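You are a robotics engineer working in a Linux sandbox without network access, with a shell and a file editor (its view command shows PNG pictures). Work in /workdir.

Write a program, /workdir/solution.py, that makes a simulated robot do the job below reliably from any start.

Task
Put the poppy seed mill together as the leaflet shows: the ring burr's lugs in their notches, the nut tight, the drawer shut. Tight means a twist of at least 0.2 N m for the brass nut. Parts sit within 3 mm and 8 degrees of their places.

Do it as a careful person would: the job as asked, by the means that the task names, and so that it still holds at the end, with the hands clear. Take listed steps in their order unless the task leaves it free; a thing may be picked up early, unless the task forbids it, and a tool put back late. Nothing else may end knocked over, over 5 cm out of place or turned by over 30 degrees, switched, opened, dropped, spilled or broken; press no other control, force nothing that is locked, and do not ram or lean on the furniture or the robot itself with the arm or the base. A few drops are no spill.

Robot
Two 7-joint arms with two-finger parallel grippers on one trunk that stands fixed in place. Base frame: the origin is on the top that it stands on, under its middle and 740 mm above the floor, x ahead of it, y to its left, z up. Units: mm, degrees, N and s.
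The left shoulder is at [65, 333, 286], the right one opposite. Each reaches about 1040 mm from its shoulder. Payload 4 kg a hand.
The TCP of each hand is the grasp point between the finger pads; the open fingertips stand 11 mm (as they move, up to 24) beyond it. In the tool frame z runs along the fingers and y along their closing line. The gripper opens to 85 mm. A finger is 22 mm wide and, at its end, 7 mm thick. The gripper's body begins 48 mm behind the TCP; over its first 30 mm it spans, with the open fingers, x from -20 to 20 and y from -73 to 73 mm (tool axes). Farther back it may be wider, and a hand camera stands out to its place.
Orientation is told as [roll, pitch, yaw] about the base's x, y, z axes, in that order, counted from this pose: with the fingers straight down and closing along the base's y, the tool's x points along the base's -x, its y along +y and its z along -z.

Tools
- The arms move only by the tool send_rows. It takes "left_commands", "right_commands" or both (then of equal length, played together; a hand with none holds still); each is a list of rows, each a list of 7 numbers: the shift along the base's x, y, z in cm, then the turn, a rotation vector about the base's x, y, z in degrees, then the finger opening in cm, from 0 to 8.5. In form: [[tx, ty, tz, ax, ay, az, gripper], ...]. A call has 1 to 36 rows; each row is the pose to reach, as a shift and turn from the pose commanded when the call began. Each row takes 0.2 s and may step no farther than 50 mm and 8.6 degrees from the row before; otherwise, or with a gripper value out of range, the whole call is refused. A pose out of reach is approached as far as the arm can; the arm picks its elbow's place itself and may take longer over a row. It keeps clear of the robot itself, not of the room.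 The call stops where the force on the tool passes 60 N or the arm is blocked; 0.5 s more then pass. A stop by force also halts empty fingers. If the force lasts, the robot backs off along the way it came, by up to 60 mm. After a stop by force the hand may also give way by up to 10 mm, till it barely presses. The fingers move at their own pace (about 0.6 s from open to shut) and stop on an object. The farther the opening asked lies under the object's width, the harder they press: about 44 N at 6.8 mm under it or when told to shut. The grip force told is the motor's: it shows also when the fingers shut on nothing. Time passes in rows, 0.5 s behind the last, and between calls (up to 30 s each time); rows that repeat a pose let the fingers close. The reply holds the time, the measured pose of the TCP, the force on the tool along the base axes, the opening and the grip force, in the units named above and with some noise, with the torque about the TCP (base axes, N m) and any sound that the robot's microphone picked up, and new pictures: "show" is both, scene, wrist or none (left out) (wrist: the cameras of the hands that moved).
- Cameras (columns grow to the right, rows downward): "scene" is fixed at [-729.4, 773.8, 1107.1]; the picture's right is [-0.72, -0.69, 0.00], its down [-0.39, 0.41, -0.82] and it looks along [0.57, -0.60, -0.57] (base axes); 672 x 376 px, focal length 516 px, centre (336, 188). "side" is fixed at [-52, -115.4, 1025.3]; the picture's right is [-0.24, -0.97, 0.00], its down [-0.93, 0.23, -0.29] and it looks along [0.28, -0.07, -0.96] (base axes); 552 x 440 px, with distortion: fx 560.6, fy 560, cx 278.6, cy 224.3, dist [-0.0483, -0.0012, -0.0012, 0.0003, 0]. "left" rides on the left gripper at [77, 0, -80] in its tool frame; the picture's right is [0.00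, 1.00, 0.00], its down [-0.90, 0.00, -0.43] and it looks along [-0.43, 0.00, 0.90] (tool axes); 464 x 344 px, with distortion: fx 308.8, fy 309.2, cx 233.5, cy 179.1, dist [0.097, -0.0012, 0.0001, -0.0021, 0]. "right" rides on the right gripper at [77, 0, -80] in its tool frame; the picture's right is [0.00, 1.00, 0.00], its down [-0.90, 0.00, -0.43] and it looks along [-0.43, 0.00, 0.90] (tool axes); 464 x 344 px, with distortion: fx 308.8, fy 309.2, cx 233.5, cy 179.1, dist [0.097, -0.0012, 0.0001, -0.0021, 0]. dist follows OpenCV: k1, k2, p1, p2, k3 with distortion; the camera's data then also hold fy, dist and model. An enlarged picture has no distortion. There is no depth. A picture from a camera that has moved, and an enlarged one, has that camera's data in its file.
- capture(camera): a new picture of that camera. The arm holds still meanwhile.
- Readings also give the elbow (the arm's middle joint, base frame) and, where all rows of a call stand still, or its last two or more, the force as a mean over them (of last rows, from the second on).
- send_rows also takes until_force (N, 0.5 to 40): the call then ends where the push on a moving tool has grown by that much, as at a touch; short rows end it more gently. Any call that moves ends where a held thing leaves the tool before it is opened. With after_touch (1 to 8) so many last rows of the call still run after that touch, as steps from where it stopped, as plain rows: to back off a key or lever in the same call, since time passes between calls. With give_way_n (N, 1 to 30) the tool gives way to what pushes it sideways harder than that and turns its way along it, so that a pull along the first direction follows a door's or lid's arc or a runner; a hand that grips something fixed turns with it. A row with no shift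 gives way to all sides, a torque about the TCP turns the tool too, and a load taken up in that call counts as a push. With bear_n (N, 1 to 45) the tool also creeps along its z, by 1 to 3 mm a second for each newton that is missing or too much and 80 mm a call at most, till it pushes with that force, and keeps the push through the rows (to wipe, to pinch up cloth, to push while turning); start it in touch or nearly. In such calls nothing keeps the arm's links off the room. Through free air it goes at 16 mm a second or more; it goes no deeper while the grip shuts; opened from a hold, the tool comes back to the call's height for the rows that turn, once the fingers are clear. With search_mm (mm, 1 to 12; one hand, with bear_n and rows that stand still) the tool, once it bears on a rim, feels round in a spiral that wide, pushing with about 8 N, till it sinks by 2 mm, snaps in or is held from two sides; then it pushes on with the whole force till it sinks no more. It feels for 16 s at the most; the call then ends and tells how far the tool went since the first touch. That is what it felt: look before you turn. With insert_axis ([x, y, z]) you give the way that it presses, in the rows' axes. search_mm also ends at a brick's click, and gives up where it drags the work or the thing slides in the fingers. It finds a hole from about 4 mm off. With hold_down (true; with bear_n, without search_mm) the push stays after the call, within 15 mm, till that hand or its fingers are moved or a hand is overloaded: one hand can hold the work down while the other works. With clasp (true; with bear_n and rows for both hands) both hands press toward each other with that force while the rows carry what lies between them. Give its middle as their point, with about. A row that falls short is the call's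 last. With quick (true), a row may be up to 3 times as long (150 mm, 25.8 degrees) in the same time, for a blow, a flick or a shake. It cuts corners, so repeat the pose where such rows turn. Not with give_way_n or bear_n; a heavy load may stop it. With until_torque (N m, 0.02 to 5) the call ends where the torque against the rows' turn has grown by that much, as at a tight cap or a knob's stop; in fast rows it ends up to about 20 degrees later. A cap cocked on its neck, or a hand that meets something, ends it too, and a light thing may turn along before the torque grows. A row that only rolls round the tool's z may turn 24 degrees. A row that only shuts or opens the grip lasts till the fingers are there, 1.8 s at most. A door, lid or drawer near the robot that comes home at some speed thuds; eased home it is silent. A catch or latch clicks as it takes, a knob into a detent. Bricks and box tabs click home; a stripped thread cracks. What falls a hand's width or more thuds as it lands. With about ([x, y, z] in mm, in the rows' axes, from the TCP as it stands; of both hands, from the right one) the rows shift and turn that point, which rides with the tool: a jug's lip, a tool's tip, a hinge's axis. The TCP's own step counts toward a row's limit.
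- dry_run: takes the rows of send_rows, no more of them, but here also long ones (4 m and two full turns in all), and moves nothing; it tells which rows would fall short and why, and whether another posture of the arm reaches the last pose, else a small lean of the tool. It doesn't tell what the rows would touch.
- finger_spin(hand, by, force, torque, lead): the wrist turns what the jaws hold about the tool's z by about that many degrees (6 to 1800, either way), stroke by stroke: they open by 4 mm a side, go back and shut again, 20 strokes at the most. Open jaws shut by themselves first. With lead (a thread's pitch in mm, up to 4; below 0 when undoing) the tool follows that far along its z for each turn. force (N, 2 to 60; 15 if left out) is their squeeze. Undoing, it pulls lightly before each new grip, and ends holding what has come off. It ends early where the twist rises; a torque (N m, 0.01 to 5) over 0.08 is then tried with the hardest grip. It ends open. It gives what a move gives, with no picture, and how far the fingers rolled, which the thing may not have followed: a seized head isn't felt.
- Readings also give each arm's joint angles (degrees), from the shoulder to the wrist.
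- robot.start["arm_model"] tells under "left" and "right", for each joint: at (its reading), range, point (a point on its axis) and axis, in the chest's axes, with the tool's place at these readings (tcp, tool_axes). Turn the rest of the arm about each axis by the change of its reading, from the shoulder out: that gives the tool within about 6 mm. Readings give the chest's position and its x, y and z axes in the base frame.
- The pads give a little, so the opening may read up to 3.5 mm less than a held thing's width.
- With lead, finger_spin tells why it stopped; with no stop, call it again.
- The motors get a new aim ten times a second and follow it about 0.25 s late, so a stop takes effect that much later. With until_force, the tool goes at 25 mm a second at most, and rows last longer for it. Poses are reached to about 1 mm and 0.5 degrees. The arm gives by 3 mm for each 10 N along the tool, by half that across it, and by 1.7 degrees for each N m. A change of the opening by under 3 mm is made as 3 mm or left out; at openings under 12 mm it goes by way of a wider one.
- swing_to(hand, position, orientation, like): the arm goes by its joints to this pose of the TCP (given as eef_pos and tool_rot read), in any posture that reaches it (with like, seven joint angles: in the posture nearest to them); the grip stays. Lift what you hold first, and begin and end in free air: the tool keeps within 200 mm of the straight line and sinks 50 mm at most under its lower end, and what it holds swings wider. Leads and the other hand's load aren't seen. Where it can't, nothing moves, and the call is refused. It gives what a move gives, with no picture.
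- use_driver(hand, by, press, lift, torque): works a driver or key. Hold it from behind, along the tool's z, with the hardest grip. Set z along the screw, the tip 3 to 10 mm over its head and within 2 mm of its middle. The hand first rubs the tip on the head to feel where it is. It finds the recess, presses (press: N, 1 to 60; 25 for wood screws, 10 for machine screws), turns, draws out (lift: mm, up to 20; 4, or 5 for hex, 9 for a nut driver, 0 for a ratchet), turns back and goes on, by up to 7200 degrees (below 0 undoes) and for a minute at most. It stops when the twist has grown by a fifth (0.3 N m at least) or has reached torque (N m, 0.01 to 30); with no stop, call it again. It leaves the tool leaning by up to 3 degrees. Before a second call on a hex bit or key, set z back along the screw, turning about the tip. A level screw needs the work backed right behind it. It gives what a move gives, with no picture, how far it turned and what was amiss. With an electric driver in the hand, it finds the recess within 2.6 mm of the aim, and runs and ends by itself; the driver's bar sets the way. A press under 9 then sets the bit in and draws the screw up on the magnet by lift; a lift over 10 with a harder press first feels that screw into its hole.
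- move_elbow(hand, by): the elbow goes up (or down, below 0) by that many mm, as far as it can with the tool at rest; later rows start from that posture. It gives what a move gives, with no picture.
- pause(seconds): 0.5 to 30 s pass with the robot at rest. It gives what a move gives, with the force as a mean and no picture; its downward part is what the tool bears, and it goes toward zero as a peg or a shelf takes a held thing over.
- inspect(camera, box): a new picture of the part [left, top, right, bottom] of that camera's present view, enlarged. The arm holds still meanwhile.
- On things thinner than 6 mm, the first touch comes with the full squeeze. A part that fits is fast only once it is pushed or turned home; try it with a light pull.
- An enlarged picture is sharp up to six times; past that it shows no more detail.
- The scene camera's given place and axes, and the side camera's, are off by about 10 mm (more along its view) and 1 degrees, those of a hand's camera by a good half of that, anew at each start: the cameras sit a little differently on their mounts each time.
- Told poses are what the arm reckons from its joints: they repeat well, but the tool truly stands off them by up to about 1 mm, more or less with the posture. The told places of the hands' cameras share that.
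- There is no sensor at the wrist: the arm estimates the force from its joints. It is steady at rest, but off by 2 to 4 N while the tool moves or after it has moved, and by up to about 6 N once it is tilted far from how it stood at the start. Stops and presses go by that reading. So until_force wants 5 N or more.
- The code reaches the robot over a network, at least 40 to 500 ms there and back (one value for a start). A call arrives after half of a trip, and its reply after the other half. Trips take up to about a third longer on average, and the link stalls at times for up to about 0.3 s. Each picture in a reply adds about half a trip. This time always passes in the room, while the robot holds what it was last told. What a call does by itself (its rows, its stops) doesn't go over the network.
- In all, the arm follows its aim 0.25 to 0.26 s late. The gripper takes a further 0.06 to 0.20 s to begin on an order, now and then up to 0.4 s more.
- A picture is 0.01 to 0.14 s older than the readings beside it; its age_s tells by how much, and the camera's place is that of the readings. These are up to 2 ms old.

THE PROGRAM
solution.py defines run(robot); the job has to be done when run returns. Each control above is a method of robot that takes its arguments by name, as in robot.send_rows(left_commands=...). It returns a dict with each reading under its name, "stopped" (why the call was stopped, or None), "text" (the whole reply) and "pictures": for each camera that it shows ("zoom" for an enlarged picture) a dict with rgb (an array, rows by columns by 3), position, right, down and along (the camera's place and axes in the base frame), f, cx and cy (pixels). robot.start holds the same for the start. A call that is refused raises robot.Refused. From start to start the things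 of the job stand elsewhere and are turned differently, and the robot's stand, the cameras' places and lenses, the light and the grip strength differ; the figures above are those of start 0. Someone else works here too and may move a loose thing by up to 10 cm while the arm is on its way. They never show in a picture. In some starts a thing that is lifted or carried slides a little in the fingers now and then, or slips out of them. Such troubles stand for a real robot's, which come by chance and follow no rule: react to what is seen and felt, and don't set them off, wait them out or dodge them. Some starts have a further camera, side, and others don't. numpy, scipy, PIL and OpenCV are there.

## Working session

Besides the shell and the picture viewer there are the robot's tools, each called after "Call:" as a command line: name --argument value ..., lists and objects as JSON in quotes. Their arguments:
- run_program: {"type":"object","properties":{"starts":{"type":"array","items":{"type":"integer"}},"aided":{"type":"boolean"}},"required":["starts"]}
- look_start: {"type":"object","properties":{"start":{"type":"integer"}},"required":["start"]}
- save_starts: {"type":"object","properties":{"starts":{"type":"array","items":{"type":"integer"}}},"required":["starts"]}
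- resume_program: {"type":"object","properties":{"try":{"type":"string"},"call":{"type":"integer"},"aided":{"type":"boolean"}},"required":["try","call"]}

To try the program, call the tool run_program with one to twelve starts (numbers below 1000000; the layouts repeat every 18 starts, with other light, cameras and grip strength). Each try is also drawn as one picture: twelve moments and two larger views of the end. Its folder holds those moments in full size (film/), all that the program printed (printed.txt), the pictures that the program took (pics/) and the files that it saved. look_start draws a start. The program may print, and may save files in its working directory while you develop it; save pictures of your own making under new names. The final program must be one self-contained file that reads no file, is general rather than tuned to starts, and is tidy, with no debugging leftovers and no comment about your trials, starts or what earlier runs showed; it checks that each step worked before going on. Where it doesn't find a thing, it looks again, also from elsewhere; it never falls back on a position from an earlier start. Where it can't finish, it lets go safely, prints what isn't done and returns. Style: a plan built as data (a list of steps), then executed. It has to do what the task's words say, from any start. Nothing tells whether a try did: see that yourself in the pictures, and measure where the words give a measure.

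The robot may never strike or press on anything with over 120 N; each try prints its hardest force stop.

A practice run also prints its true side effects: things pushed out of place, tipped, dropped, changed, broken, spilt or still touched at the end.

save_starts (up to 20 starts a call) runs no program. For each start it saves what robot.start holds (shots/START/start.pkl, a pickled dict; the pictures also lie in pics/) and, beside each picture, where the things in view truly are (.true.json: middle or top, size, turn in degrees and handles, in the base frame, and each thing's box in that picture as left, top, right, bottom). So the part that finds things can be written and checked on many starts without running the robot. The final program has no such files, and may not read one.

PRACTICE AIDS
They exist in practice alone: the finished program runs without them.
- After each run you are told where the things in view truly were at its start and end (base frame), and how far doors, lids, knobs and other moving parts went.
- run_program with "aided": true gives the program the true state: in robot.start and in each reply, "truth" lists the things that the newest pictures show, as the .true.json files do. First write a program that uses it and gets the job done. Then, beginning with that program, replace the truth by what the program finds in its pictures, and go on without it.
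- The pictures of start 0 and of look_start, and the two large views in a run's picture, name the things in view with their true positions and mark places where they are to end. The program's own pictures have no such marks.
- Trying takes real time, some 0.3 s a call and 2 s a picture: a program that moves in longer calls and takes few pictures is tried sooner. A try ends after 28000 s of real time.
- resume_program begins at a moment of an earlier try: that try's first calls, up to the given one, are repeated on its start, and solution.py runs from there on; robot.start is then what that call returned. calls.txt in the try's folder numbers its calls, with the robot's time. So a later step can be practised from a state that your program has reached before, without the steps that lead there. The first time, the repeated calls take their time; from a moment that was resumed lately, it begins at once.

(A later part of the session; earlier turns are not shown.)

```bash
cd /workdir && cat src/f_planner.py src/g_job.py
```

```text
# ---------------------------------------------------------------------------- choosing a grasp

HOVER = 75.0
TILTS = (0, 12, -12, 25, -25, 35, -35)
AWKWARD = 9.0                       # above this cost a part is first moved to a handier place


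@dataclass(eq=False)
class Grip:
    tool: np.ndarray                # the tool's pose in the part's frame
    width: float
    cost: float

    @property
    def opening(self):
        return min(self.width + 12, WIDE_OPEN)


def pinches(width, low, yaws=(0,), x=0.0, cost=0.0):
    """Grips from above, across a part, with the fingertips `low` over its underside."""
    return [Grip(shift(x) @ turn("z", yaw)
                 @ shift(-np.clip(tilt / 4, -5, 5), 0, low + 11 * abs(np.sin(np.radians(tilt))))
                 @ turn("y", tilt) @ FINGERS_DOWN @ shift(z=-fingertips(width)), width, cost + (tilt / 15) ** 2)
            for yaw in yaws for tilt in TILTS]


def wall_pinches():
    """Grips on the funnel's sloping wall."""
    return [Grip(shift(45.75, 0, 40) @ turn("y", 29) @ turn("z", yaw) @ turn("y", tilt) @ FINGERS_DOWN
                 @ shift(z=20 - abs(tilt) / 6 - fingertips(4)), 4.0, abs(tilt) / 12)
            for yaw in (90, 270) for tilt in (0, 20, -20)]


def plate_pinches():
    """Grips on the top of the drawer's front plate, just clear of its knob."""
    return [Grip(shift(-4, 0, KNOB_Z) @ turn("x", tilt) @ turn("z", yaw) @ FINGERS_DOWN
                 @ shift(z=-10.5 - fingertips(8)), 8.0, 2 + (tilt / 25) ** 2)
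            for yaw in (90, 270) for tilt in TILTS]


def knob_touches():
    """Tool poses in the drawer's frame at which the tip of the shut fingers touches its knob."""
    return np.array([shift(KNOB_END, 0, KNOB_Z + 1) @ turn("x", roll) @ turn("y", -tilt) @ shift(-11)
                     @ turn("z", yaw) @ FINGERS_DOWN @ shift(z=-fingertips(0))
                     for roll in (0, 15, -15, 30, -30) for tilt in (12, 18, 24) for yaw in (0, 180)])


@dataclass(eq=False)
class Part:
    """A part and how it goes into the mill; distances count back from its seat along `way`."""
    shape: Shape
    seat: np.ndarray                # its pose in the mill's frame
    grips: list
    entry: float                    # where it is still well clear of the mill
    mouth: float                    # just before its close fit begins
    release: float                  # where the fingers let go of it
    rest: float                     # where, at the farthest, it then has to stand
    trials: list                    # the offsets (x, y, z, turn) from its seat to try in turn
    landmark: tuple                 # the point of it to look at once it is fitted
    focus: tuple                    # the point of the mill to look at while it goes in
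    way: tuple = (0, 0, -1)
    sags: tuple = (0,)              # the angles at which it may hang when it is part of the way in


@dataclass(eq=False)
class Transfer:
    """A way to take a part to a goal."""
    cost: float
    arm: Arm
    grip: Grip
    spin: np.ndarray
    goal: np.ndarray


def path_costs(bench, arm, shape, paths, opening, wanted_gap):
    """How ill each path of tool poses (n, k, 4, 4) suits the arm, and the wrist's roll on it.

    The cost is infinite if the path cannot be taken. Its last four poses span the arm's postures.
    """
    spheres = hand_spheres(opening)
    gap = clearance(bench.obstacles(arm, shape), paths, spheres).min(1)
    points = carry(paths, spheres[:, :3])
    astray = np.minimum(bench.beyond_work_area(points), 100 - points[..., 2]) + spheres[:, 3]
    margin, roll = np.full(len(paths), -1.0), np.zeros(len(paths))
    clear = np.flatnonzero(gap > 1.5)
    if len(clear):
        joints, margins = postures(arm, paths[clear, -4:].reshape(-1, 4, 4))
        margin[clear], roll[clear] = margins.reshape(-1, 4).min(1), joints[::4, 6]
    cost = (6 * np.maximum(1 - gap / wanted_gap, 0) ** 2 + np.maximum(25 - margin, 0) ** 2 / 100
            + np.maximum(astray.max((1, 2)) - 25, 0) / 10)
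    return np.where(margin > 4, cost, np.inf), roll


def pick_paths(tools):
    """In along the fingers from the hover, and straight up with the part."""
    hover = tools @ shift(z=-HOVER)
    return np.stack([*[tools @ shift(z=-back) for back in (20, 45)],
                     *[moved(tools, up * UP) for up in (30, 60, 100)],
                     tools, hover, raised(hover), raised(tools)], 1)


def place_paths(tools, way, near, far):
    """In along the way from `far` to `near`, and out along the fingers and up."""
    line = [moved(tools, -way * back) for back in np.linspace(near, far, 6)]
    out = line[0] @ shift(z=-35)
    return np.stack([*line[1:-1], out, moved(out, 40 * UP),
                     line[0], raised(out), line[-1], raised(line[-1])], 1)


def best_transfer(bench, arms, shape, grips, goals, way, near, far, shunned=()):
    """The cheapest way for one of the arms to take a part to one of the goal poses.

    Shunned are the tool poses of grasps that did not work.
    """
    pose, spins, best = bench.loose[shape], shape.spins, None
    for arm in arms:
        for grip in sorted(grips, key=lambda grip: grip.cost):
            cost = grip.cost + (0 if arm is arms[0] else 0.5)
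            if best and cost >= best.cost:
                break
            picks = pose @ spins @ grip.tool
            taking, roll_from = path_costs(bench, arm, shape, pick_paths(picks), grip.opening, 14)
            if np.isinf(taking).all():
                continue
            for failed in shunned:
                apart = np.linalg.norm((picks - failed)[:, :3] / [0.7, 0.7, 0.7, 12], axis=(1, 2))
                taking += 2 * np.exp(-apart ** 2)
            leaving, roll_to = path_costs(bench, arm, shape, place_paths(goals @ grip.tool, way, near, far),
                                          grip.width + 9, 4)
            costs = cost + taking[:, None] + leaving + np.abs(roll_from[:, None] - roll_to) / 300
            spin, goal = np.unravel_index(costs.argmin(), costs.shape)
            if costs.min() < (best.cost if best else np.inf):
                best = Transfer(costs.min(), arm, grip, spins[spin], goals[goal])
    return best


def plan_fitting(bench, arms, part, shunned=()):
    return best_transfer(bench, arms, part.shape, part.grips, bench.mill @ part.seat @ part.shape.spins,
                         bench.mill[:3, :3] @ part.way, part.release, part.entry, shunned)


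def plan_pushing(bench, arms, part):
    """The arm and the tool's last pose for pushing the drawer shut; None if there is no room."""
    tools = bench.mill @ part.seat @ knob_touches()
    paths = place_paths(tools, bench.mill[:3, :3] @ part.way, 0, part.entry)
    costs = np.array([path_costs(bench, arm, part.shape, paths, 0, 14)[0] + (arm is not arms[0]) / 2
                      for arm in arms]) + np.abs(tools[:, :3, 1] @ UP) * 3
    arm, tool = np.unravel_index(costs.argmin(), costs.shape)
    return (arms[arm], invert(bench.mill) @ tools[tool]) if np.isfinite(costs.min()) else None


def free_spots(bench, arms, shape):
    """Places between the things on the table, the roomiest and handiest first."""
    grid = np.stack(np.meshgrid(np.arange(100, 600, 15.0), np.arange(-700, 700, 15.0), [20.0]), -1)
    grid = grid.reshape(-1, 3)
    grid = grid[bench.beyond_work_area(grid) < -shape.size]
    room = distance_to(bench.obstacles(arms[0], shape), grid) - shape.size
    reach = np.array([np.linalg.norm(grid[:, :2] - arm.chain.points[0][:2], axis=1) for arm in arms])
    merit = np.minimum(room, 70) - np.maximum(np.abs(reach - 450) - 150, 0).sum(0) / 3
    spots = []
    for index in np.argsort(-merit):
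        if room[index] > 15 and all(np.linalg.norm(grid[index] - spot) > 70 for spot in spots):
            spots.append(grid[index])
    return [shift(x, y) for x, y, _ in spots[:4]]


def plan_setting_down(bench, later, arms, part, shunned=()):
    """A way to move the part to where it can later be grasped well; the cost is that of both."""
    shape, best = part.shape, None
    for spot in free_spots(bench, arms, shape):
        for yaw in np.arange(0, shape.period, 45) if shape.period else [0]:
            goal = spot @ turn("z", yaw) @ shift(-shape.middle[0])
            second = plan_fitting(later.with_loose(shape, goal), arms, part)
            first = second and best_transfer(bench, arms, shape, part.grips,
                                             goal @ shape.spins, -UP, 0, 45, shunned)
            if first and first.cost + second.cost < (best.cost if best else np.inf):
                best = replace(first, cost=first.cost + second.cost)
        if best and best.cost < AWKWARD:
            break
    return best


# ------------------------------------------------------------------------ looking and travelling

PARTS = [DRAWER, FUNNEL, RING, CRANK, CONE, NUT, WASHER]
SURE = 0.7                          # a score above which a sighting needs no second look
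TABLE_STATIONS = [(300, -150), (300, -420), (300, 130), (470, -150), (470, -420), (470, 130),
                  (170, -150), (300, -650), (300, 400)]
MILL_STATIONS = [(-110, 110), (-110, -110), (-260, -130), (-260, 130), (40, -130), (40, 130)]


def facing_robot(mill):
    return mill if mill[0, 0] > 0 else mill @ turn("z", 180)


def has_moved(shape, old, new):
    return (np.linalg.norm(shape.centre(new) - shape.centre(old)) > 9
            or abs(heading(invert(old) @ new)) > 8)


class Lookout:
    """The two arms and what their cameras have seen; one arm works while the other is parked."""

    def __init__(self, robot):
        self.robot, self.bench = robot, Bench()
        self.arms = {side: Arm(robot, side) for side in ("left", "right")}
        self.arm, self.mill_for = None, {}

    @property
    def ready_arms(self):
        """The arms with a calibrated camera (before that, both), the working one first."""
        arms = [arm for arm in self.arms.values() if arm.camera.calibrated] or self.arms.values()
        return sorted(arms, key=lambda arm: arm is not self.arm)

    def park(self, arm):
        self.arm = arm
        self.travel(shift(*PARKING[arm.side]) @ turn("z", 180) @ FINGERS_DOWN)

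    def use(self, arm):
        for other in self.arms.values():
            if other is not arm and self.arm in (other, None):
                self.park(other)
        self.arm, self.bench.mill = arm, self.mill_for.get(arm.side, self.bench.mill)

    def travel(self, goal, load=np.zeros((0, 4))):
        """Go to a pose in free air, over the top of everything; the load is given as spheres."""
        arm = self.arm
        if arm.pose[2, 3] < TRANSIT - 10:
            arm.reach(raised(arm.pose))
        (end,), (margin,) = arm.chain.inverse(raised(goal)[None])
        if margin < 0:
            raise Setback(f"the {arm.side} arm cannot reach that far")
        middle = (arm.joints + end) / 2
        spheres = np.vstack([hand_spheres(arm.width), load])
        bodies = self.bench.obstacles(arm) + [(shift(), [rod(2000, -10, 130)])]

        def room(via):
            path = np.vstack([np.linspace(arm.joints, via, 16), np.linspace(via, end, 16)])
            return min(clearance(bodies, arm.chain.forward(path[2:-2])[0], spheres).min(), 20)

        vias = [middle + [0, -back, 0, bend, 0, back - bend, 0]
                for back, bend in ((0, 0), (10, 0), (0, -15), (20, 0), (10, -20), (30, 10), (25, -20))]
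        via = max(vias, key=room)
        if via is not vias[0]:
            arm.swing(via)
        arm.swing(end)
        if goal[2, 3] < TRANSIT - 1:
            arm.reach(goal)

    def go_to_look(self, arm, poses):
        """Take the arm to the first of the poses that suits it; tells whether there was one."""
        poses = np.array(poses)
        gaps = clearance(self.bench.obstacles(arm), poses, hand_spheres(arm.width))
        margins = np.minimum(postures(arm, poses)[1], postures(arm, raised(poses))[1])
        for pose in poses[(gaps > 20) & (margins > 10) & ((poses @ arm.camera.on_tool)[:, 2, 2] < -0.55)]:
            with suppress(self.robot.Refused):
                self.use(arm)
                self.travel(pose)
                return True
        return False

    def overviews(self, stations, height=520):
        """Wide views straight down on the table, from those of the stations that an arm reaches."""
        for x, y in stations:
            for arm in self.ready_arms:
                if self.go_to_look(arm, [arm.eye_on(np.array([x, y, 0.0]), height, 25, bearing=bearing)
                                         for bearing in (0, 45, -45, 90, -90, 135, -135, 180)]):
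                    yield arm.look_round()
                    break

    def find_mill(self):
        best = None
        for view in self.overviews(TABLE_STATIONS):
            best = max(filter(None, [best, detect(view, MILL)]), key=lambda item: item[1], default=None)
            if best and best[1] > 0.6:
                break
        if not best:
            raise Setback("the mill is not in sight")
        self.bench.mill = facing_robot(best[0])

    def calibrate(self, arm):
        """Look at the bare mill from all round, to learn where the camera and the mill truly are."""
        target, sightings = MILL.centre(self.bench.mill), []
        for spin, distance in ((-145, 220), (-75, 380), (0, 220), (75, 380), (145, 220)):
            if self.go_to_look(arm, [arm.eye_on(target, far, slant, share * spin)
                                     for share in (1, 0.7, 0.5) for far in (distance, 290)
                                     for slant in (18, 5, 30, 42, -10)]):
                view = arm.look(target, 105)
                found = detect(view, MILL)
                if found:
                    sightings.append((view, facing_robot(found[0])))
        if len(sightings) >= 4:
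            mill, error = calibrate(sightings, self.bench.mill, 1.0 if self.mill_for else 10.0)
            if error < 0.45:
                arm.camera.calibrated = True
                self.mill_for[arm.side] = self.bench.mill = mill

    def calibrate_cameras(self):
        for arm in sorted(self.arms.values(),
                          key=lambda arm: np.linalg.norm(arm.chain.points[0] - self.bench.mill[:3, 3])):
            self.calibrate(arm)
        if not self.mill_for:
            raise Setback("the views of the mill do not agree")

    def search(self, shapes, stations):
        """Look for parts on the table from station after station; gives the views taken."""
        scores, views = dict.fromkeys(shapes, 0.5), []
        for view in self.overviews(stations):
            views.append(view)
            for shape in shapes:
                found = scores[shape] < SURE and detect(view, shape, self.bench.things(shape))
                if found and found[1] > scores[shape]:
                    self.bench.loose[shape], scores[shape] = found
            if min(scores.values()) >= SURE:
                break
        return views

    def stations_round_mill(self):
        spots = carry(self.bench.mill, np.c_[MILL_STATIONS, np.zeros(len(MILL_STATIONS))])
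        return [(max(x, 150), y) for x, y, _ in spots]

    def survey(self):
        views = self.search(PARTS, self.stations_round_mill())
        self.bench.mark_work_area()
        foot = leaflet_foot(views, self.bench.mill)
        if foot is not None:
            self.bench.easel = foot

    def find_again(self, shape):
        """Search for a part that is not where it was thought to be, beginning below the hand."""
        self.search([shape], [self.arm.pose[:2, 3], *self.stations_round_mill(), *TABLE_STATIONS])
        if shape not in self.bench.loose:
            raise DeadEnd(f"the {shape.name} is not in sight")

    def sight(self, shape):
        """Measure a loose part from close by, and make sure that nothing round it has been moved."""
        loose, expected = self.bench.loose, self.bench.loose[shape]
        wide, changed = self.arm.look(shape.centre(expected), 400), []
        for other, old in loose.items():
            near = np.linalg.norm(other.centre(old) - shape.centre(expected)) < 200 + other.size
            found = near and detect(wide, other, self.bench.things(other))
            if found and found[1] > SURE and has_moved(other, old, other.turned_like(found[0], old)):
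                loose[other] = found[0]
                changed.append(other.name)
        if changed:
            raise Setback(f"the {' and the '.join(changed)} stood elsewhere")
        found = detect(self.arm.look(shape.centre(expected), shape.size + 22), shape, self.bench.things(shape))
        if not found:
            del loose[shape]
            raise Setback(f"the {shape.name} is gone from its place")
        loose[shape] = shape.turned_like(found[0], expected)
        if has_moved(shape, expected, loose[shape]):
            raise Setback(f"the {shape.name} stood elsewhere")

    def sight_mill(self, view, in_front=()):
        """The mill's pose as this view has it, which takes out the arm's own error here."""
        mill = self.bench.mill
        found, score = refine(view, MILL, mill, [1.5, 1.5, 0.5, 0, 0, 0.3], (1.5, 1.0, 0.7, 0.5),
                              others=[*self.bench.things(MILL), *in_front])
        return found if score > 0.35 else mill

    def sight_on_mill(self, part):
        """How far back from its seat a part stands on the mill, and its pose; None if not there."""
        target = carry(self.bench.mill @ part.seat, np.array([part.landmark]))[0]
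        for arm in self.ready_arms:
            if self.go_to_look(arm, [arm.eye_on(target, 240, slant, spin) for spin, slant in (
                    (140, 12), (-140, 12), (90, 25), (-90, 25), (120, 0), (-120, 0), (0, 50), (0, -5))]):
                break
        view = self.arm.look(target, 80)
        seat = self.sight_mill(view, [(self.bench.mill @ part.seat, part.shape.solids)]) @ part.seat
        poses = [seat @ turn("y", -sag) @ frame(np.multiply(part.way, -back))
                 for sag in part.sags for back in np.arange(-1, part.mouth, 1.5)]
        pose, score = find_along(view, part.shape, poses, self.bench.things(part.shape))
        return (-(invert(seat) @ pose)[:3, 3] @ part.way, pose) if score > 0.5 else None
```

```bash
cd /workdir && cat src/h_work.py src/i_plan.py
```

```text
# ------------------------------------------------------------------------------ handling the parts

TOUCH = 8.0                         # the push at which a guarded move stops
SEATED, SHUT = 2.5, 2.0             # how near to its seat a part, and the drawer, has to be seen
NUT_GRIP_Z, NUT_WIDTH = CRANK_TOP + 3.5, 26.0
STROKE, TWIST, FINAL_TWIST = 240, 0.3, 0.4


@dataclass
class Load:
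    """A part in the fingers."""
    shape: Shape
    grasped: np.ndarray             # its pose in the tool's frame when it was grasped
    pose: np.ndarray                # the same as last seen
    width: float

    @property
    def sphere(self):
        return np.array([[*self.shape.centre(self.pose), self.shape.size]])


class Job(Lookout):
    """Takes the parts from the table and fits them."""

    def __init__(self, robot):
        super().__init__(robot)
        self.load, self.failed_grasps = None, []

    def check_grip(self):
        if self.arm.width < self.load.width - 2.5:
            name, self.load = self.load.shape.name, None
            raise Setback(f"the {name} slipped out of the fingers")

    def feel_to(self, pose, pace=5.0):
        """Move the load toward a pose of the tool until it touches; gives what is left of the way."""
        self.arm.go(pose, pace, until_force=TOUCH)
        self.check_grip()
        return (pose - self.arm.pose)[:3, 3]

    def take(self, shape, transfer, way_out=30 * UP):
        """Grasp a part and draw it clear of where it stands."""
        arm, grip = transfer.arm, transfer.grip
        self.use(arm)
        arm.grip(grip.opening)
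        self.failed_grasps.append(self.bench.loose[shape] @ transfer.spin @ grip.tool)
        self.travel(self.failed_grasps[-1] @ shift(z=-HOVER))
        if self.bench.loose[shape][2, 3] < 3:
            self.sight(shape)
        pose = self.bench.loose[shape] @ transfer.spin
        tool = pose @ grip.tool
        arm.settle(tool @ shift(z=-42))
        arm.go(tool, 5, until_force=TOUCH)
        if np.linalg.norm((tool - arm.pose)[:3, 3]) > 3.5:
            arm.go(tool @ shift(z=-HOVER))
            raise Setback(f"the fingers did not get round the {shape.name}")
        arm.grip(0)
        if not max(grip.width - 4, 1.5) < arm.width < grip.width + 3.5:
            self.let_go(grip.opening)
            raise Setback(f"the fingers shut on something else than the {shape.name}")
        del self.bench.loose[shape]
        pose, _ = refine(arm.look(shape.centre(pose), shape.size + 10), shape, pose,
                         [2, 2, 0.2, 0, 0, 3 if shape.period else 0], others=self.bench.things())
        self.load = Load(shape, invert(arm.pose) @ pose, invert(arm.pose) @ pose, arm.width)
        self.failed_grasps.pop()
        arm.move(way_out, pace=6)
        self.check_grip()

    def sight_load(self):
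        """Measure the part in the fingers. One view cannot tell a long slide well enough."""
        arm, load = self.arm, self.load
        grasped, pads = arm.pose @ load.grasped, arm.pose @ shift(z=fingertips(arm.width) - 6)
        view = arm.look(load.shape.centre(grasped), load.shape.size + 12)
        pose, score = follow_slide(view, load.shape, grasped, pads, self.bench.things())
        if score < 0.55 or np.linalg.norm((pose @ invert(grasped) @ pads - pads)[:3, 3]) > 2.2:
            raise Setback(f"the {load.shape.name} has slid in the fingers")
        load.pose = invert(arm.pose) @ pose

    def let_go(self, opening):
        self.load = None
        self.arm.grip(max(opening, 14))
        self.arm.reach(self.arm.pose @ shift(z=-35))

    def set_down(self, goals):
        """Stand the load on the table, at the handiest of the goal poses."""
        arm, load = self.arm, self.load
        tools = goals @ invert(load.pose)
        costs, _ = path_costs(self.bench, arm, load.shape, place_paths(tools, -UP, 0, 45), load.width + 10, 14)
        best = costs.argmin()
        self.travel(moved(tools[best], 60 * UP), load.sphere)
        self.feel_to(moved(tools[best], -4 * UP))
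        self.bench.loose[load.shape] = goals[best]
        self.let_go(load.width + 10)

    def make_handy(self, part, earlier=()):
        """Move a part that would be awkward to fit from where it lies, once the earlier ones are in."""
        if part.shape not in self.bench.loose or self.bench.loose[part.shape][2, 3] > 3:
            return
        later = self.bench.with_fitted(earlier)
        direct = plan_fitting(later, self.ready_arms, part, self.failed_grasps)
        if direct and direct.cost < AWKWARD:
            return
        transfer = plan_setting_down(self.bench, later, self.ready_arms, part, self.failed_grasps)
        if transfer and (not direct or transfer.cost < direct.cost - 1):
            self.take(part.shape, transfer)
            self.set_down(transfer.goal[None])

    def insert(self, part, seat):
        """Bring the load to where it is let go; `seat` is its pose in the mill's frame."""
        arm, load, mill = self.arm, self.load, self.bench.mill
        way = mill[:3, :3] @ part.way

        def tool(back, trial=part.trials[0]):
            return moved(mill @ seat @ shift(*trial[:3]) @ turn("z", trial[3]) @ invert(load.pose), -way * back)

        def sight():
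            self.sight_load()
            view = arm.look(carry(mill, np.array([part.focus]))[0], 75)
            return self.sight_mill(view, [(arm.pose @ load.pose, load.shape.solids)])

        self.travel(raised(tool(part.entry)), load.sphere)
        self.sight_load()
        self.feel_to(tool(part.entry))
        try:
            arm.settle(tool(part.entry))
            for trial in part.trials:
                self.feel_to(tool(part.mouth, trial))
                mill = sight()
                arm.settle(tool(part.mouth, trial))
                press = 3.0 if part.release == part.rest else 0.0
                if self.feel_to(tool(part.release - press, trial), 3) @ way - press < (2.5 if press else 1.3):
                    return
            raise Setback(f"the {load.shape.name} does not go in")
        except Setback:
            if self.load:
                arm.move(way * ((tool(part.entry) - arm.pose)[:3, 3] @ way), pace=8)
            raise

    def check_seat(self, part):
        """Note whether a part is on its seat, is stuck short of it or is not on the mill at all."""
        found = self.sight_on_mill(part)
        if found and found[0] < part.rest + SEATED:
            self.bench.fitted[part.shape] = part.seat
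        elif found:
            self.bench.loose[part.shape] = found[1]

    def fit(self, part):
        shape, bench = part.shape, self.bench
        if shape not in bench.loose:
            self.check_seat(part)
            if shape in bench.fitted:
                return
        if shape not in bench.loose:
            self.find_again(shape)
        self.make_handy(part)
        transfer = plan_fitting(bench, self.ready_arms, part, self.failed_grasps)
        if not transfer:
            del bench.loose[shape]
            raise Setback(f"there is no room to grasp the {shape.name}")
        seat, way_out = invert(bench.mill) @ transfer.goal, 30 * UP
        if bench.loose[shape][2, 3] > 3:
            way = bench.mill[:3, :3] @ part.way
            way_out = -way * (part.entry - (transfer.goal - bench.loose[shape])[:3, 3] @ way)
        self.take(shape, transfer, way_out)
        self.insert(part, seat)
        self.let_go(self.load.width + 9)
        self.check_seat(part)
        if shape not in bench.fitted:
            raise Setback(f"the {shape.name} is not on its seat")

    def roll(self, degrees, step, **options):
        """Turn the hand about the upright; gives why it was stopped and how far it turned."""
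        before, count = self.arm.joints[6], int(np.ceil(abs(degrees) / step))
        stopped = self.arm.send(np.outer(np.arange(1, count + 1) / count, [0, 0, 0, 0, 0, degrees]), **options)
        return stopped, abs(self.arm.joints[6] - before)

    def tighten(self, part):
        """Screw the nut down stroke by stroke, until the twist rises."""
        grips = []
        for arm in self.ready_arms:
            mill = self.mill_for[arm.side]
            tools = np.array([mill @ shift(z=NUT_GRIP_Z + fingertips(NUT_WIDTH)) @ turn("z", yaw) @ FINGERS_DOWN
                              for yaw in range(0, 360, 10)])
            joints, margins = postures(arm, tools)
            best = np.abs(joints[:, 6] * arm.chain.roll_sense + STROKE / 2).argmin()
            grips.append((min(margins[best], 30), arm, tools[best]))
        _, arm, tool = max(grips, key=lambda item: item[0])
        self.use(arm)
        arm.grip(NUT_WIDTH + 10)
        self.travel(moved(tool, 45 * UP))
        arm.go(tool, 5, until_force=TOUCH)
        turned = 0
        for _ in range(14):
            arm.settle(tool)
            arm.grip(0)
            stopped, stroke = self.roll(-STROKE, 8, until_torque=TWIST)
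            turned += stroke
            arm.grip(NUT_WIDTH + 10)
            self.roll(stroke + 6, 20)
            if stopped:
                arm.settle(tool)
                arm.grip(0)
                stopped, stroke = self.roll(-60, 6, until_torque=FINAL_TWIST)
                arm.grip(NUT_WIDTH + 10)
                if stopped:
                    break
                self.roll(stroke + 6, 20)
        self.let_go(NUT_WIDTH + 10)
        found = self.sight_on_mill(part)
        if not found or found[0] > SEATED:
            raise Setback("the nut is not down")

    def shut(self, part):
        """Push the drawer home by its knob. The fingers rise with it as it rights itself on the sill."""
        if part.shape not in self.bench.fitted:
            self.fit(part)
        plan = plan_pushing(self.bench, self.ready_arms, part)
        if not plan:
            raise DeadEnd("there is no room to push the drawer")
        arm, tool = plan
        self.use(arm)
        way, home = self.bench.mill[:3, :3] @ part.way, self.bench.mill @ tool

        def at(back):
            return moved(home, -way * back - UP * min(back / 4, 11))

        arm.grip(0)
        self.travel(moved(at(part.entry), 50 * UP))
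        for back, pace in ((part.entry, 5), (44, 5), (6, 4), (-4, 1.5)):
            if arm.go(at(back), pace, until_force=TOUCH):
                break
        arm.move(-15 * way)
        arm.reach(arm.pose @ shift(z=-35))
        arm.grip(WIDE_OPEN)
        found = self.sight_on_mill(part)
        if not found or found[0] > SHUT:
            del self.bench.fitted[part.shape]
            if found:
                self.bench.loose[part.shape] = found[1]
            raise Setback("the drawer is not shut")

    def recover(self):
        """Put down what is held, and get the hand clear."""
        if self.load and self.arm.width > self.load.width - 2.5:
            shape = self.load.shape
            self.set_down(np.array([spot @ turn("z", yaw) @ shift(-shape.middle[0])
                                    for spot in free_spots(self.bench, self.ready_arms, shape)
                                    for yaw in range(0, 360, 30)]))
        self.load = None
        if self.arm:
            self.arm.go(raised(self.arm.pose))
            self.arm.grip(WIDE_OPEN)

    def carry_out(self, step):
        """Do a step, trying again after a setback; tells whether it got done."""
        for _ in range(step.tries):
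            try:
                step.action(self, *step.arguments)
                return True
            except (Setback, self.robot.Refused) as setback:
                print(f"{step.what}: {setback}")
                with suppress(Setback, self.robot.Refused):
                    self.recover()
                if isinstance(setback, DeadEnd):
                    break
        return False


# -------------------------------------------------------------------------------------- the plan

SHAFT_TRIALS = [(0, 0, 0, 0), (0, 0, 0, 0), (1, 0, 0, 1.5), (-1, 0, 0, -1.5), (0, 1, 0, 0), (0, -1, 0, 0),
                (2, 0, 0, -2.5), (-2, 0, 0, 2.5)]
DRAWER_TRIALS = [(0, aside, up, 0) for aside, up in
                 ((0, 3), (1.2, 3), (-1.2, 3), (0, 5.2), (0, 0.8), (2.3, 3.5), (-2.3, 3.5))]


def on_shaft(shape, z, yaw, grips, close_fit, release, rest=0.0):
    """A part that goes down the shaft to the height z; its close fit begins at `close_fit`."""
    return Part(shape, shift(z=z) @ turn("z", yaw), grips, SHAFT_TIP + 10 - z, close_fit + 4 - z, release, rest,
                SHAFT_TRIALS, landmark=shape.middle, focus=(0, 0, 85))


WASHER_PART = on_shaft(WASHER, DECK, 0, pinches(23, 1.5), SHOULDER, 29)
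CONE_PART = on_shaft(CONE, DECK + 8, 0, pinches(38, 1.5), SHOULDER, 22)
RING_PART = on_shaft(RING, DECK, 90, pinches(57, 26, range(0, 180, 15)), HOUSING_TOP, 6)
FUNNEL_PART = on_shaft(FUNNEL, DECK + 24, 0, wall_pinches(), DECK + 36, 0)
CRANK_PART = on_shaft(CRANK, SHOULDER, -90,
                      pinches(22, 2, (0, 180)) + pinches(22, 2, (-30, 30, 150, 210), cost=1.5), HEX_TOP, 0)
NUT_PART = on_shaft(NUT, CRANK_TOP, 0, pinches(NUT_WIDTH, 2), SHAFT_TIP, 6, 6)
DRAWER_PART = Part(DRAWER, shift(OPENING_X, 0, SILL), pinches(59, 14, (0, 180), 24) + plate_pinches(),
                   entry=DRAWER_LENGTH + 14, mouth=DRAWER_LENGTH + 4, release=64, rest=DRAWER_LENGTH,
                   trials=DRAWER_TRIALS, landmark=(-35, 0, 30), focus=(OPENING_X, 0, 40),
                   way=(1, 0, 0), sags=(0, 3.5, 7))
ORDER = [WASHER_PART, CONE_PART, RING_PART, FUNNEL_PART, CRANK_PART, NUT_PART, DRAWER_PART]


@dataclass
class Step:
    what: str
    action: Callable
    arguments: tuple = ()
    tries: int = 8


PLAN = [
    Step("find the mill", Job.find_mill, tries=2),
    Step("calibrate the hand cameras", Job.calibrate_cameras, tries=2),
    Step("find the parts", Job.survey, tries=2),
    Step("make sure the crank can be got at later", Job.make_handy, (CRANK_PART, ORDER[:4])),
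    Step("make sure the nut can be got at later", Job.make_handy, (NUT_PART, ORDER[:5])),
    Step("put the thrust washer on the shaft", Job.fit, (WASHER_PART,)),
    Step("put the cone burr on the shaft", Job.fit, (CONE_PART,)),
    Step("set the ring burr's lugs in their notches", Job.fit, (RING_PART,)),
    Step("set the funnel on the ring burr", Job.fit, (FUNNEL_PART,)),
    Step("put the crank on the shaft's hexagon", Job.fit, (CRANK_PART,)),
    Step("put the nut on the thread", Job.fit, (NUT_PART,)),
    Step("screw the nut tight", Job.tighten, (NUT_PART,), tries=3),
    Step("put the drawer in its opening", Job.fit, (DRAWER_PART,)),
    Step("push the drawer shut", Job.shut, (DRAWER_PART,), tries=5),
]


def run(robot):
    job = Job(robot)
    for index, step in enumerate(PLAN):
        if not job.carry_out(step):
            print("Not done: " + "; ".join(undone.what for undone in PLAN[index:]) + ".")
            break
    else:
        print("The mill is put together.")
    if job.arm:
        with suppress(Setback, robot.Refused):
            job.park(job.arm)
```

```bash
cd /workdir; cat b.sh build.sh lg.sh sub.py; cat trace.py dev_util.py; ls; ls runs 2>/dev/null | tail -20
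```

```text
#!/bin/bash
# build dev.py (offline) and a traced solution.py; optional args: run-folder step-index for resuming
cd /workdir; ./build.sh dev_util.py && cp solution.py dev.py && ./build.sh dev_util.py trace.py $EXTRA
if [ -n "$1" ]; then echo "RESUME = ('$1', $2)" >> solution.py; python3 -c "
import pickle,dev; print('resume call', pickle.load(open('runs/$1/state%02d.pkl'%$2,'rb'))['call'])"; fi
python3 -c "import solution"
#!/bin/bash
# usage: build.sh [devtail.py]   -> core.py (for offline import) and solution.py
cd /workdir; cat src/*.py > core.py; cp core.py solution.py; for f in "$@"; do cat $f >> solution.py; done
#!/bin/bash
# lg.sh run [from-pattern] [lines]
sed 's/np.float64//g; s/send_rows stopped in//; s/the force on the tool changed by as much as was asked/FORCE/; s/ hand)//' /workdir/runs/$1/log.txt | awk -v p="${2:-==}" 'f||$0~p{f=1;print}' | head -${3:-150} | cut -c1-170
def sub(path, old, new, n=1):
    path='/workdir/'+(path if '/' in path or path.endswith('.py') and not path[1]=='_' else 'src/'+path)
    s=open(path).read(); assert s.count(old)==n, (path, old, s.count(old)); open(path,'w').write(s.replace(old,new))


# ---- dev tracing (never part of the final program)
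import itertools, time as _time, traceback
_log = []
def LOG(*a):
    _log.append(' '.join(str(x) for x in a)); open('log.txt', 'w').write('\n'.join(_log) + '\n')
class Tap:
    def __init__(s, robot):
        s._r = robot; s.start = robot.start; s.Refused = robot.Refused; s.last = robot.start; s.n = 0; s.truth = {}
    def __getattr__(s, name):
        def call(**kw):
            rep = getattr(s._r, name)(**kw); s.n += 1
            t = rep.get('truth')
            for x in (t['things'] if isinstance(t, dict) else t or []): s.truth[x['name']] = x
            if 'time_s' in rep and 'left_eef_pos' in rep:
                s.last = rep
                ex = [l for l in rep['text'].split('\n') if not l.split(':')[0].startswith(('left_', 'right_', 'chest', 'time', 'truth')) and 'joints allow' not in l]
                if ex: LOG('    #%d' % s.n, name, ' | '.join(ex).replace('; the commanded pose now lies on the row\'s line, as far along as the tool got', '')[:300])
            return rep
        return call
G = {}
def _wrap(owner, name, after=None, before=None):
    f = owner[name] if isinstance(owner, dict) else getattr(owner, name)
    def g(*a, **k):
        b = before(*a, **k) if before else None
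        r = f(*a, **k)
        if after: after(r, b, *a, **k)
        return r
    if isinstance(owner, dict): owner[name] = g
    else: setattr(owner, name, g)
def rel(a, b): return np.round(pv(invert(a) @ b), 1).tolist()
def at(): return '#%d t%.0f' % (G['tap'].n, G['tap'].last['time_s'])
_n = itertools.count()
def _kept(v, b, arm, *a, **k):
    v.tag = '%03d_%s' % (next(_n), arm.side[0]); G['view'] = v.tag
    ok, jpg = cv2.imencode('.png', np.clip(v.rgb, 0, 255).astype(np.uint8))
    pickle.dump(dict(png=jpg, focal=v.focal, centre=v.centre, told=v.told, error=v.camera.error.copy(), cal=v.camera.calibrated, tool=v.fingers[0][0], width=arm.width, call=G['tap'].n), open('v' + v.tag + '.pkl', 'wb'))
def _pack(others):
    names = {id(s.solids): s.name for s in PARTS + [MILL]}
    return [(p, names[id(s)]) for p, s in others]
_calls = []
def _record(fn, view, shape, args, others, result):
    _calls.append(dict(fn=fn, view=view.tag, shape=shape.name, args=args, others=_pack(others), result=result)); pickle.dump(_calls, open('fits.pkl', 'wb'))
def install():
    g = globals()
    _wrap(Arm, 'look', _kept); _wrap(Arm, 'look_round', _kept)
    def det(r, b, view, shape, others=(), **k):
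        _record('detect', view, shape, (), others, r)
        LOG('  detect', view.tag, shape.name, r and (np.round(pv(r[0]), 1)[[0, 1, 2, 5]].tolist(), round(r[1], 2)))
    _wrap(g, 'detect', det)
    _wrap(g, 'calibrate', lambda r, b, s, *a: LOG('calibrate', len(s), pv(r[0]), s[0][0].camera.error, round(r[1], 3)))
    _wrap(g, 'leaflet_foot', lambda r, b, *a: LOG('easel', r is not None and pv(r)))
    def fs(r, b, view, shape, pose, pads, others):
        _record('follow_slide', view, shape, (pose, pads), others, r)
        LOG('  slide', view.tag, shape.name, np.round(pv(invert(pads) @ r[0] @ invert(pose) @ pads), 1).tolist(), round(r[1], 2), 'w', G['job'].arm.width)
    _wrap(g, 'follow_slide', fs)
    def fa(r, b, view, shape, poses, others):
        _record('find_along', view, shape, (poses,), others, r)
        LOG('  along', view.tag, shape.name, np.round(pv(invert(G['job'].bench.mill) @ r[0]), 1).tolist(), round(r[1], 2))
    _wrap(g, 'find_along', fa)
    _wrap(Job, 'sight_mill', lambda r, b, job, view, *a: LOG('  mill', view.tag, rel(job.bench.mill, r)))
    _wrap(Job, 'take', lambda r, b, job, shape, t, *a: LOG('  taken', at(), 'w', job.arm.width, G['tap'].last[job.arm.side + '_finger_force'], 'in hand', rel(invert(t.grip.tool), job.load.pose)),
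          lambda job, shape, t, *a: LOG('take', at(), shape.name, t.arm.side, 'cost %.1f lean %.0f' % (t.cost, 180 - lean(t.grip.tool))))
    def ft(r, b, job, pose, *a):
        LOG('  feel', at(), 'left', r.round(1).tolist(), 'part', np.round(pv(invert(job.bench.mill) @ job.arm.pose @ job.load.pose), 1).tolist(), 'F', job.arm.force.tolist())
    _wrap(Job, 'feel_to', ft)
    _wrap(Job, 'roll', lambda r, b, job, deg, *a, **k: deg < 0 and LOG('  roll', at(), round(r[1]), bool(r[0]), 'T', G['tap'].last[job.arm.side + '_wrist_torque'], 'F', job.arm.force.tolist(), 'w', job.arm.width, job.arm.pose[:3, 3].round(1).tolist(), 'J', job.arm.joints[[2, 6]].tolist()))
    _wrap(Job, 'set_down', lambda r, b, job, goals: LOG('set down', at(), len(goals)))
    def step_start(job, step):
        G['job'] = job; LOG('==', at(), step.what, 'cpu %.0f' % _time.process_time())
        b = job.bench; name = lambda d: {s.name: p for s, p in d.items()}
        pickle.dump(dict(call=G['tap'].n, mill=b.mill, easel=b.easel, loose=name(b.loose), fitted=name(b.fitted), work_area=b.work_area, mill_for=job.mill_for, arm=job.arm and job.arm.side,
                         cams={h: (a.camera.error, a.camera.calibrated, a.opening) for h, a in job.arms.items()}, start=G['start']), open('state%02d.pkl' % PLAN0.index(step), 'wb'))
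    _wrap(Job, 'carry_out', None, step_start)
    g['print'] = lambda *a: (LOG('!!', at(), *a), __import__('builtins').print(at(), *a))
PLAN0 = list(PLAN)
_run = run
RESUME = None
def run(robot):
    tap = G['tap'] = Tap(robot); install()
    if RESUME:
        st = pickle.load(open('/workdir/runs/%s/state%02d.pkl' % RESUME, 'rb')); tap.start = st['start']; tap.n = st['call']
        init = Job.__init__; shapes = {s.name: s for s in PARTS}
        def restore(job, rb):
            init(job, rb); now = rb.pause(seconds=.5); b = job.bench
            b.mill, b.easel, b.work_area, job.mill_for = st['mill'], st['easel'], st['work_area'], st['mill_for']
            b.loose = {shapes[n]: p for n, p in st['loose'].items()}; b.fitted = {shapes[n]: p for n, p in st['fitted'].items()}
            for h, a in job.arms.items(): a.read(now); a.camera.error, a.camera.calibrated, a.opening = st['cams'][h]
            job.arm = job.arms[st['arm']]
        Job.__init__ = restore; del PLAN[:RESUME[1]]
    s = tap.start
    G['start'] = {**{k: v for k, v in s.items() if k not in ('pictures', 'truth')}, 'pictures': {h: {**s['pictures'][h], 'rgb': np.zeros(s['pictures'][h]['rgb'].shape, np.uint8)} for h in ('left', 'right')}}
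    try: _run(tap)
    except Exception: LOG(traceback.format_exc()); raise
    LOG('end', at(), 'cpu %.0f' % _time.process_time())


# ---- dev helpers
import pickle, json
np.set_printoptions(precision=2, suppress=True, linewidth=200)
def overlay(view, items, name, others=()):
    im = cv2.resize(np.clip(view.rgb, 0, 255).astype(np.uint8)[:, :, ::-1], None, fx=2, fy=2, interpolation=cv2.INTER_CUBIC) if view.rgb.shape[1] < 600 else np.clip(view.rgb, 0, 255).astype(np.uint8)[:, :, ::-1].copy()
    k = 2 if view.rgb.shape[1] < 600 else 1
    for shape, pose in items:
        e = visible_edges(view, shape, pose, others)
        for u, v in view.project(carry(pose, e[:, :3])):
            cv2.circle(im, (int((u + .5) * k * 16 - 8), int((v + .5) * k * 16 - 8)), 20, (0, 0, 255), -1, cv2.LINE_AA, 4)
    cv2.imwrite(name + '.jpg', im, [cv2.IMWRITE_JPEG_QUALITY, 90])
def keep(view, name):
    pickle.dump(dict(rgb=np.clip(view.rgb, 0, 255).astype(np.uint8), focal=view.focal, centre=view.centre, told=view.told, error=view.camera.error.copy(), cal=view.camera.calibrated, tool=view.fingers[0][0], width=2 * abs(view.fingers[0][1][3].offsets[4])), open(name + '.pkl', 'wb'))
def load(name):
    d = pickle.load(open(name, 'rb')); v = View.__new__(View)
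    v.rgb = (d['rgb'] if 'rgb' in d else cv2.imdecode(d['png'], 1)).astype(np.float32); v.focal = d['focal']; v.centre = d['centre']; v.told = d['told']; v.camera = Camera(None, d['error'], d['cal']); v.fingers = [(d['tool'], finger_solids(d['width']))]
    return v
def pv(p):
    return np.r_[p[:3, 3], Rotation.from_matrix(p[:3, :3]).as_euler('xyz', degrees=True)].round(2).tolist()
class Spy:
    """wraps robot: remembers last reply, logs stops and sounds"""
    def __init__(s, robot, first=None):
        s._r = robot; s.start = dict(robot.start); s.Refused = robot.Refused; s.last = robot.start; s.n = 0; s.truth = {}
        if first and 'left' not in s.start.get('pictures', {}):
            s.start = pickle.load(open(first, 'rb'))
        s._t(robot.start)
    def _t(s, rep):
        t = rep.get('truth')
        if t:
            for x in (t['things'] if isinstance(t, dict) else t): s.truth[x['name']] = x
    def __getattr__(s, name):
        def call(**kw):
            rep = getattr(s._r, name)(**kw); s.n += 1; s._t(rep)
            if 'time_s' in rep:
                s.last = rep
                ex = [l for l in rep['text'].split('\n') if not l.split(':')[0].startswith(('left_', 'right_', 'chest', 'time', 'truth')) and 'joints allow' not in l]
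                if ex: print('    #%d' % s.n, name, ' | '.join(ex)[:400])
            return rep
        return call
    def st(s, h, tag=''):
        r = s.last
        print(tag, '#%d' % s.n, r['time_s'], r[h + '_eef_pos'], r[h + '_tool_rot'], 'F', r[h + '_contact_force'], 'T', r[h + '_wrist_torque'], 'w', r[h + '_grip_width'], r[h + '_finger_force'])
def tool_at(p, yaw, tilt=0): return moved(turn('z', yaw) @ turn('y', tilt) @ FINGERS_DOWN, p)
def resume(robot, s):
    now = robot.start
    robot = Spy(robot, f'/workdir/shots/{s}/start.pkl')
    L, R = Arm(robot, 'left'), Arm(robot, 'right')
    if 'left_eef_pos' not in now: now = robot.pause(seconds=.5)
    for a in (L, R): a.read(now); a.opening = 0 if now[a.side + '_finger_force'] > 5 else min(85, a.width)
    return robot, L, R
b.sh
base0.py
base1.py
build.sh
core.py
dev.py
dev_util.py
e1.py
ev.py
fit2.py
fitdev.py
fits.py
geo.py
kin.py
lg.sh
m1.py
m10.py
m11.py
m2.py
m3.py
m4.py
m5.py
m6.py
m7.py
m8.py
m9.py
mont.py
offline.py
pics
runs
shots
show.py
solution.py
src
start0
sub.py
t1.py
t2.py
t3.py
t4.py
t5.py
t6.py
trace.py
v
x1.py
022_start8
022_start9
023_start7
024_start7
025_start7
026_start7
027_start109
027_start113
027_start114
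027_start117
028_start180
028_start182
028_start183
028_start184
028_start186
028_start187
028_start191
028_start193
028_start194
028_start197
```

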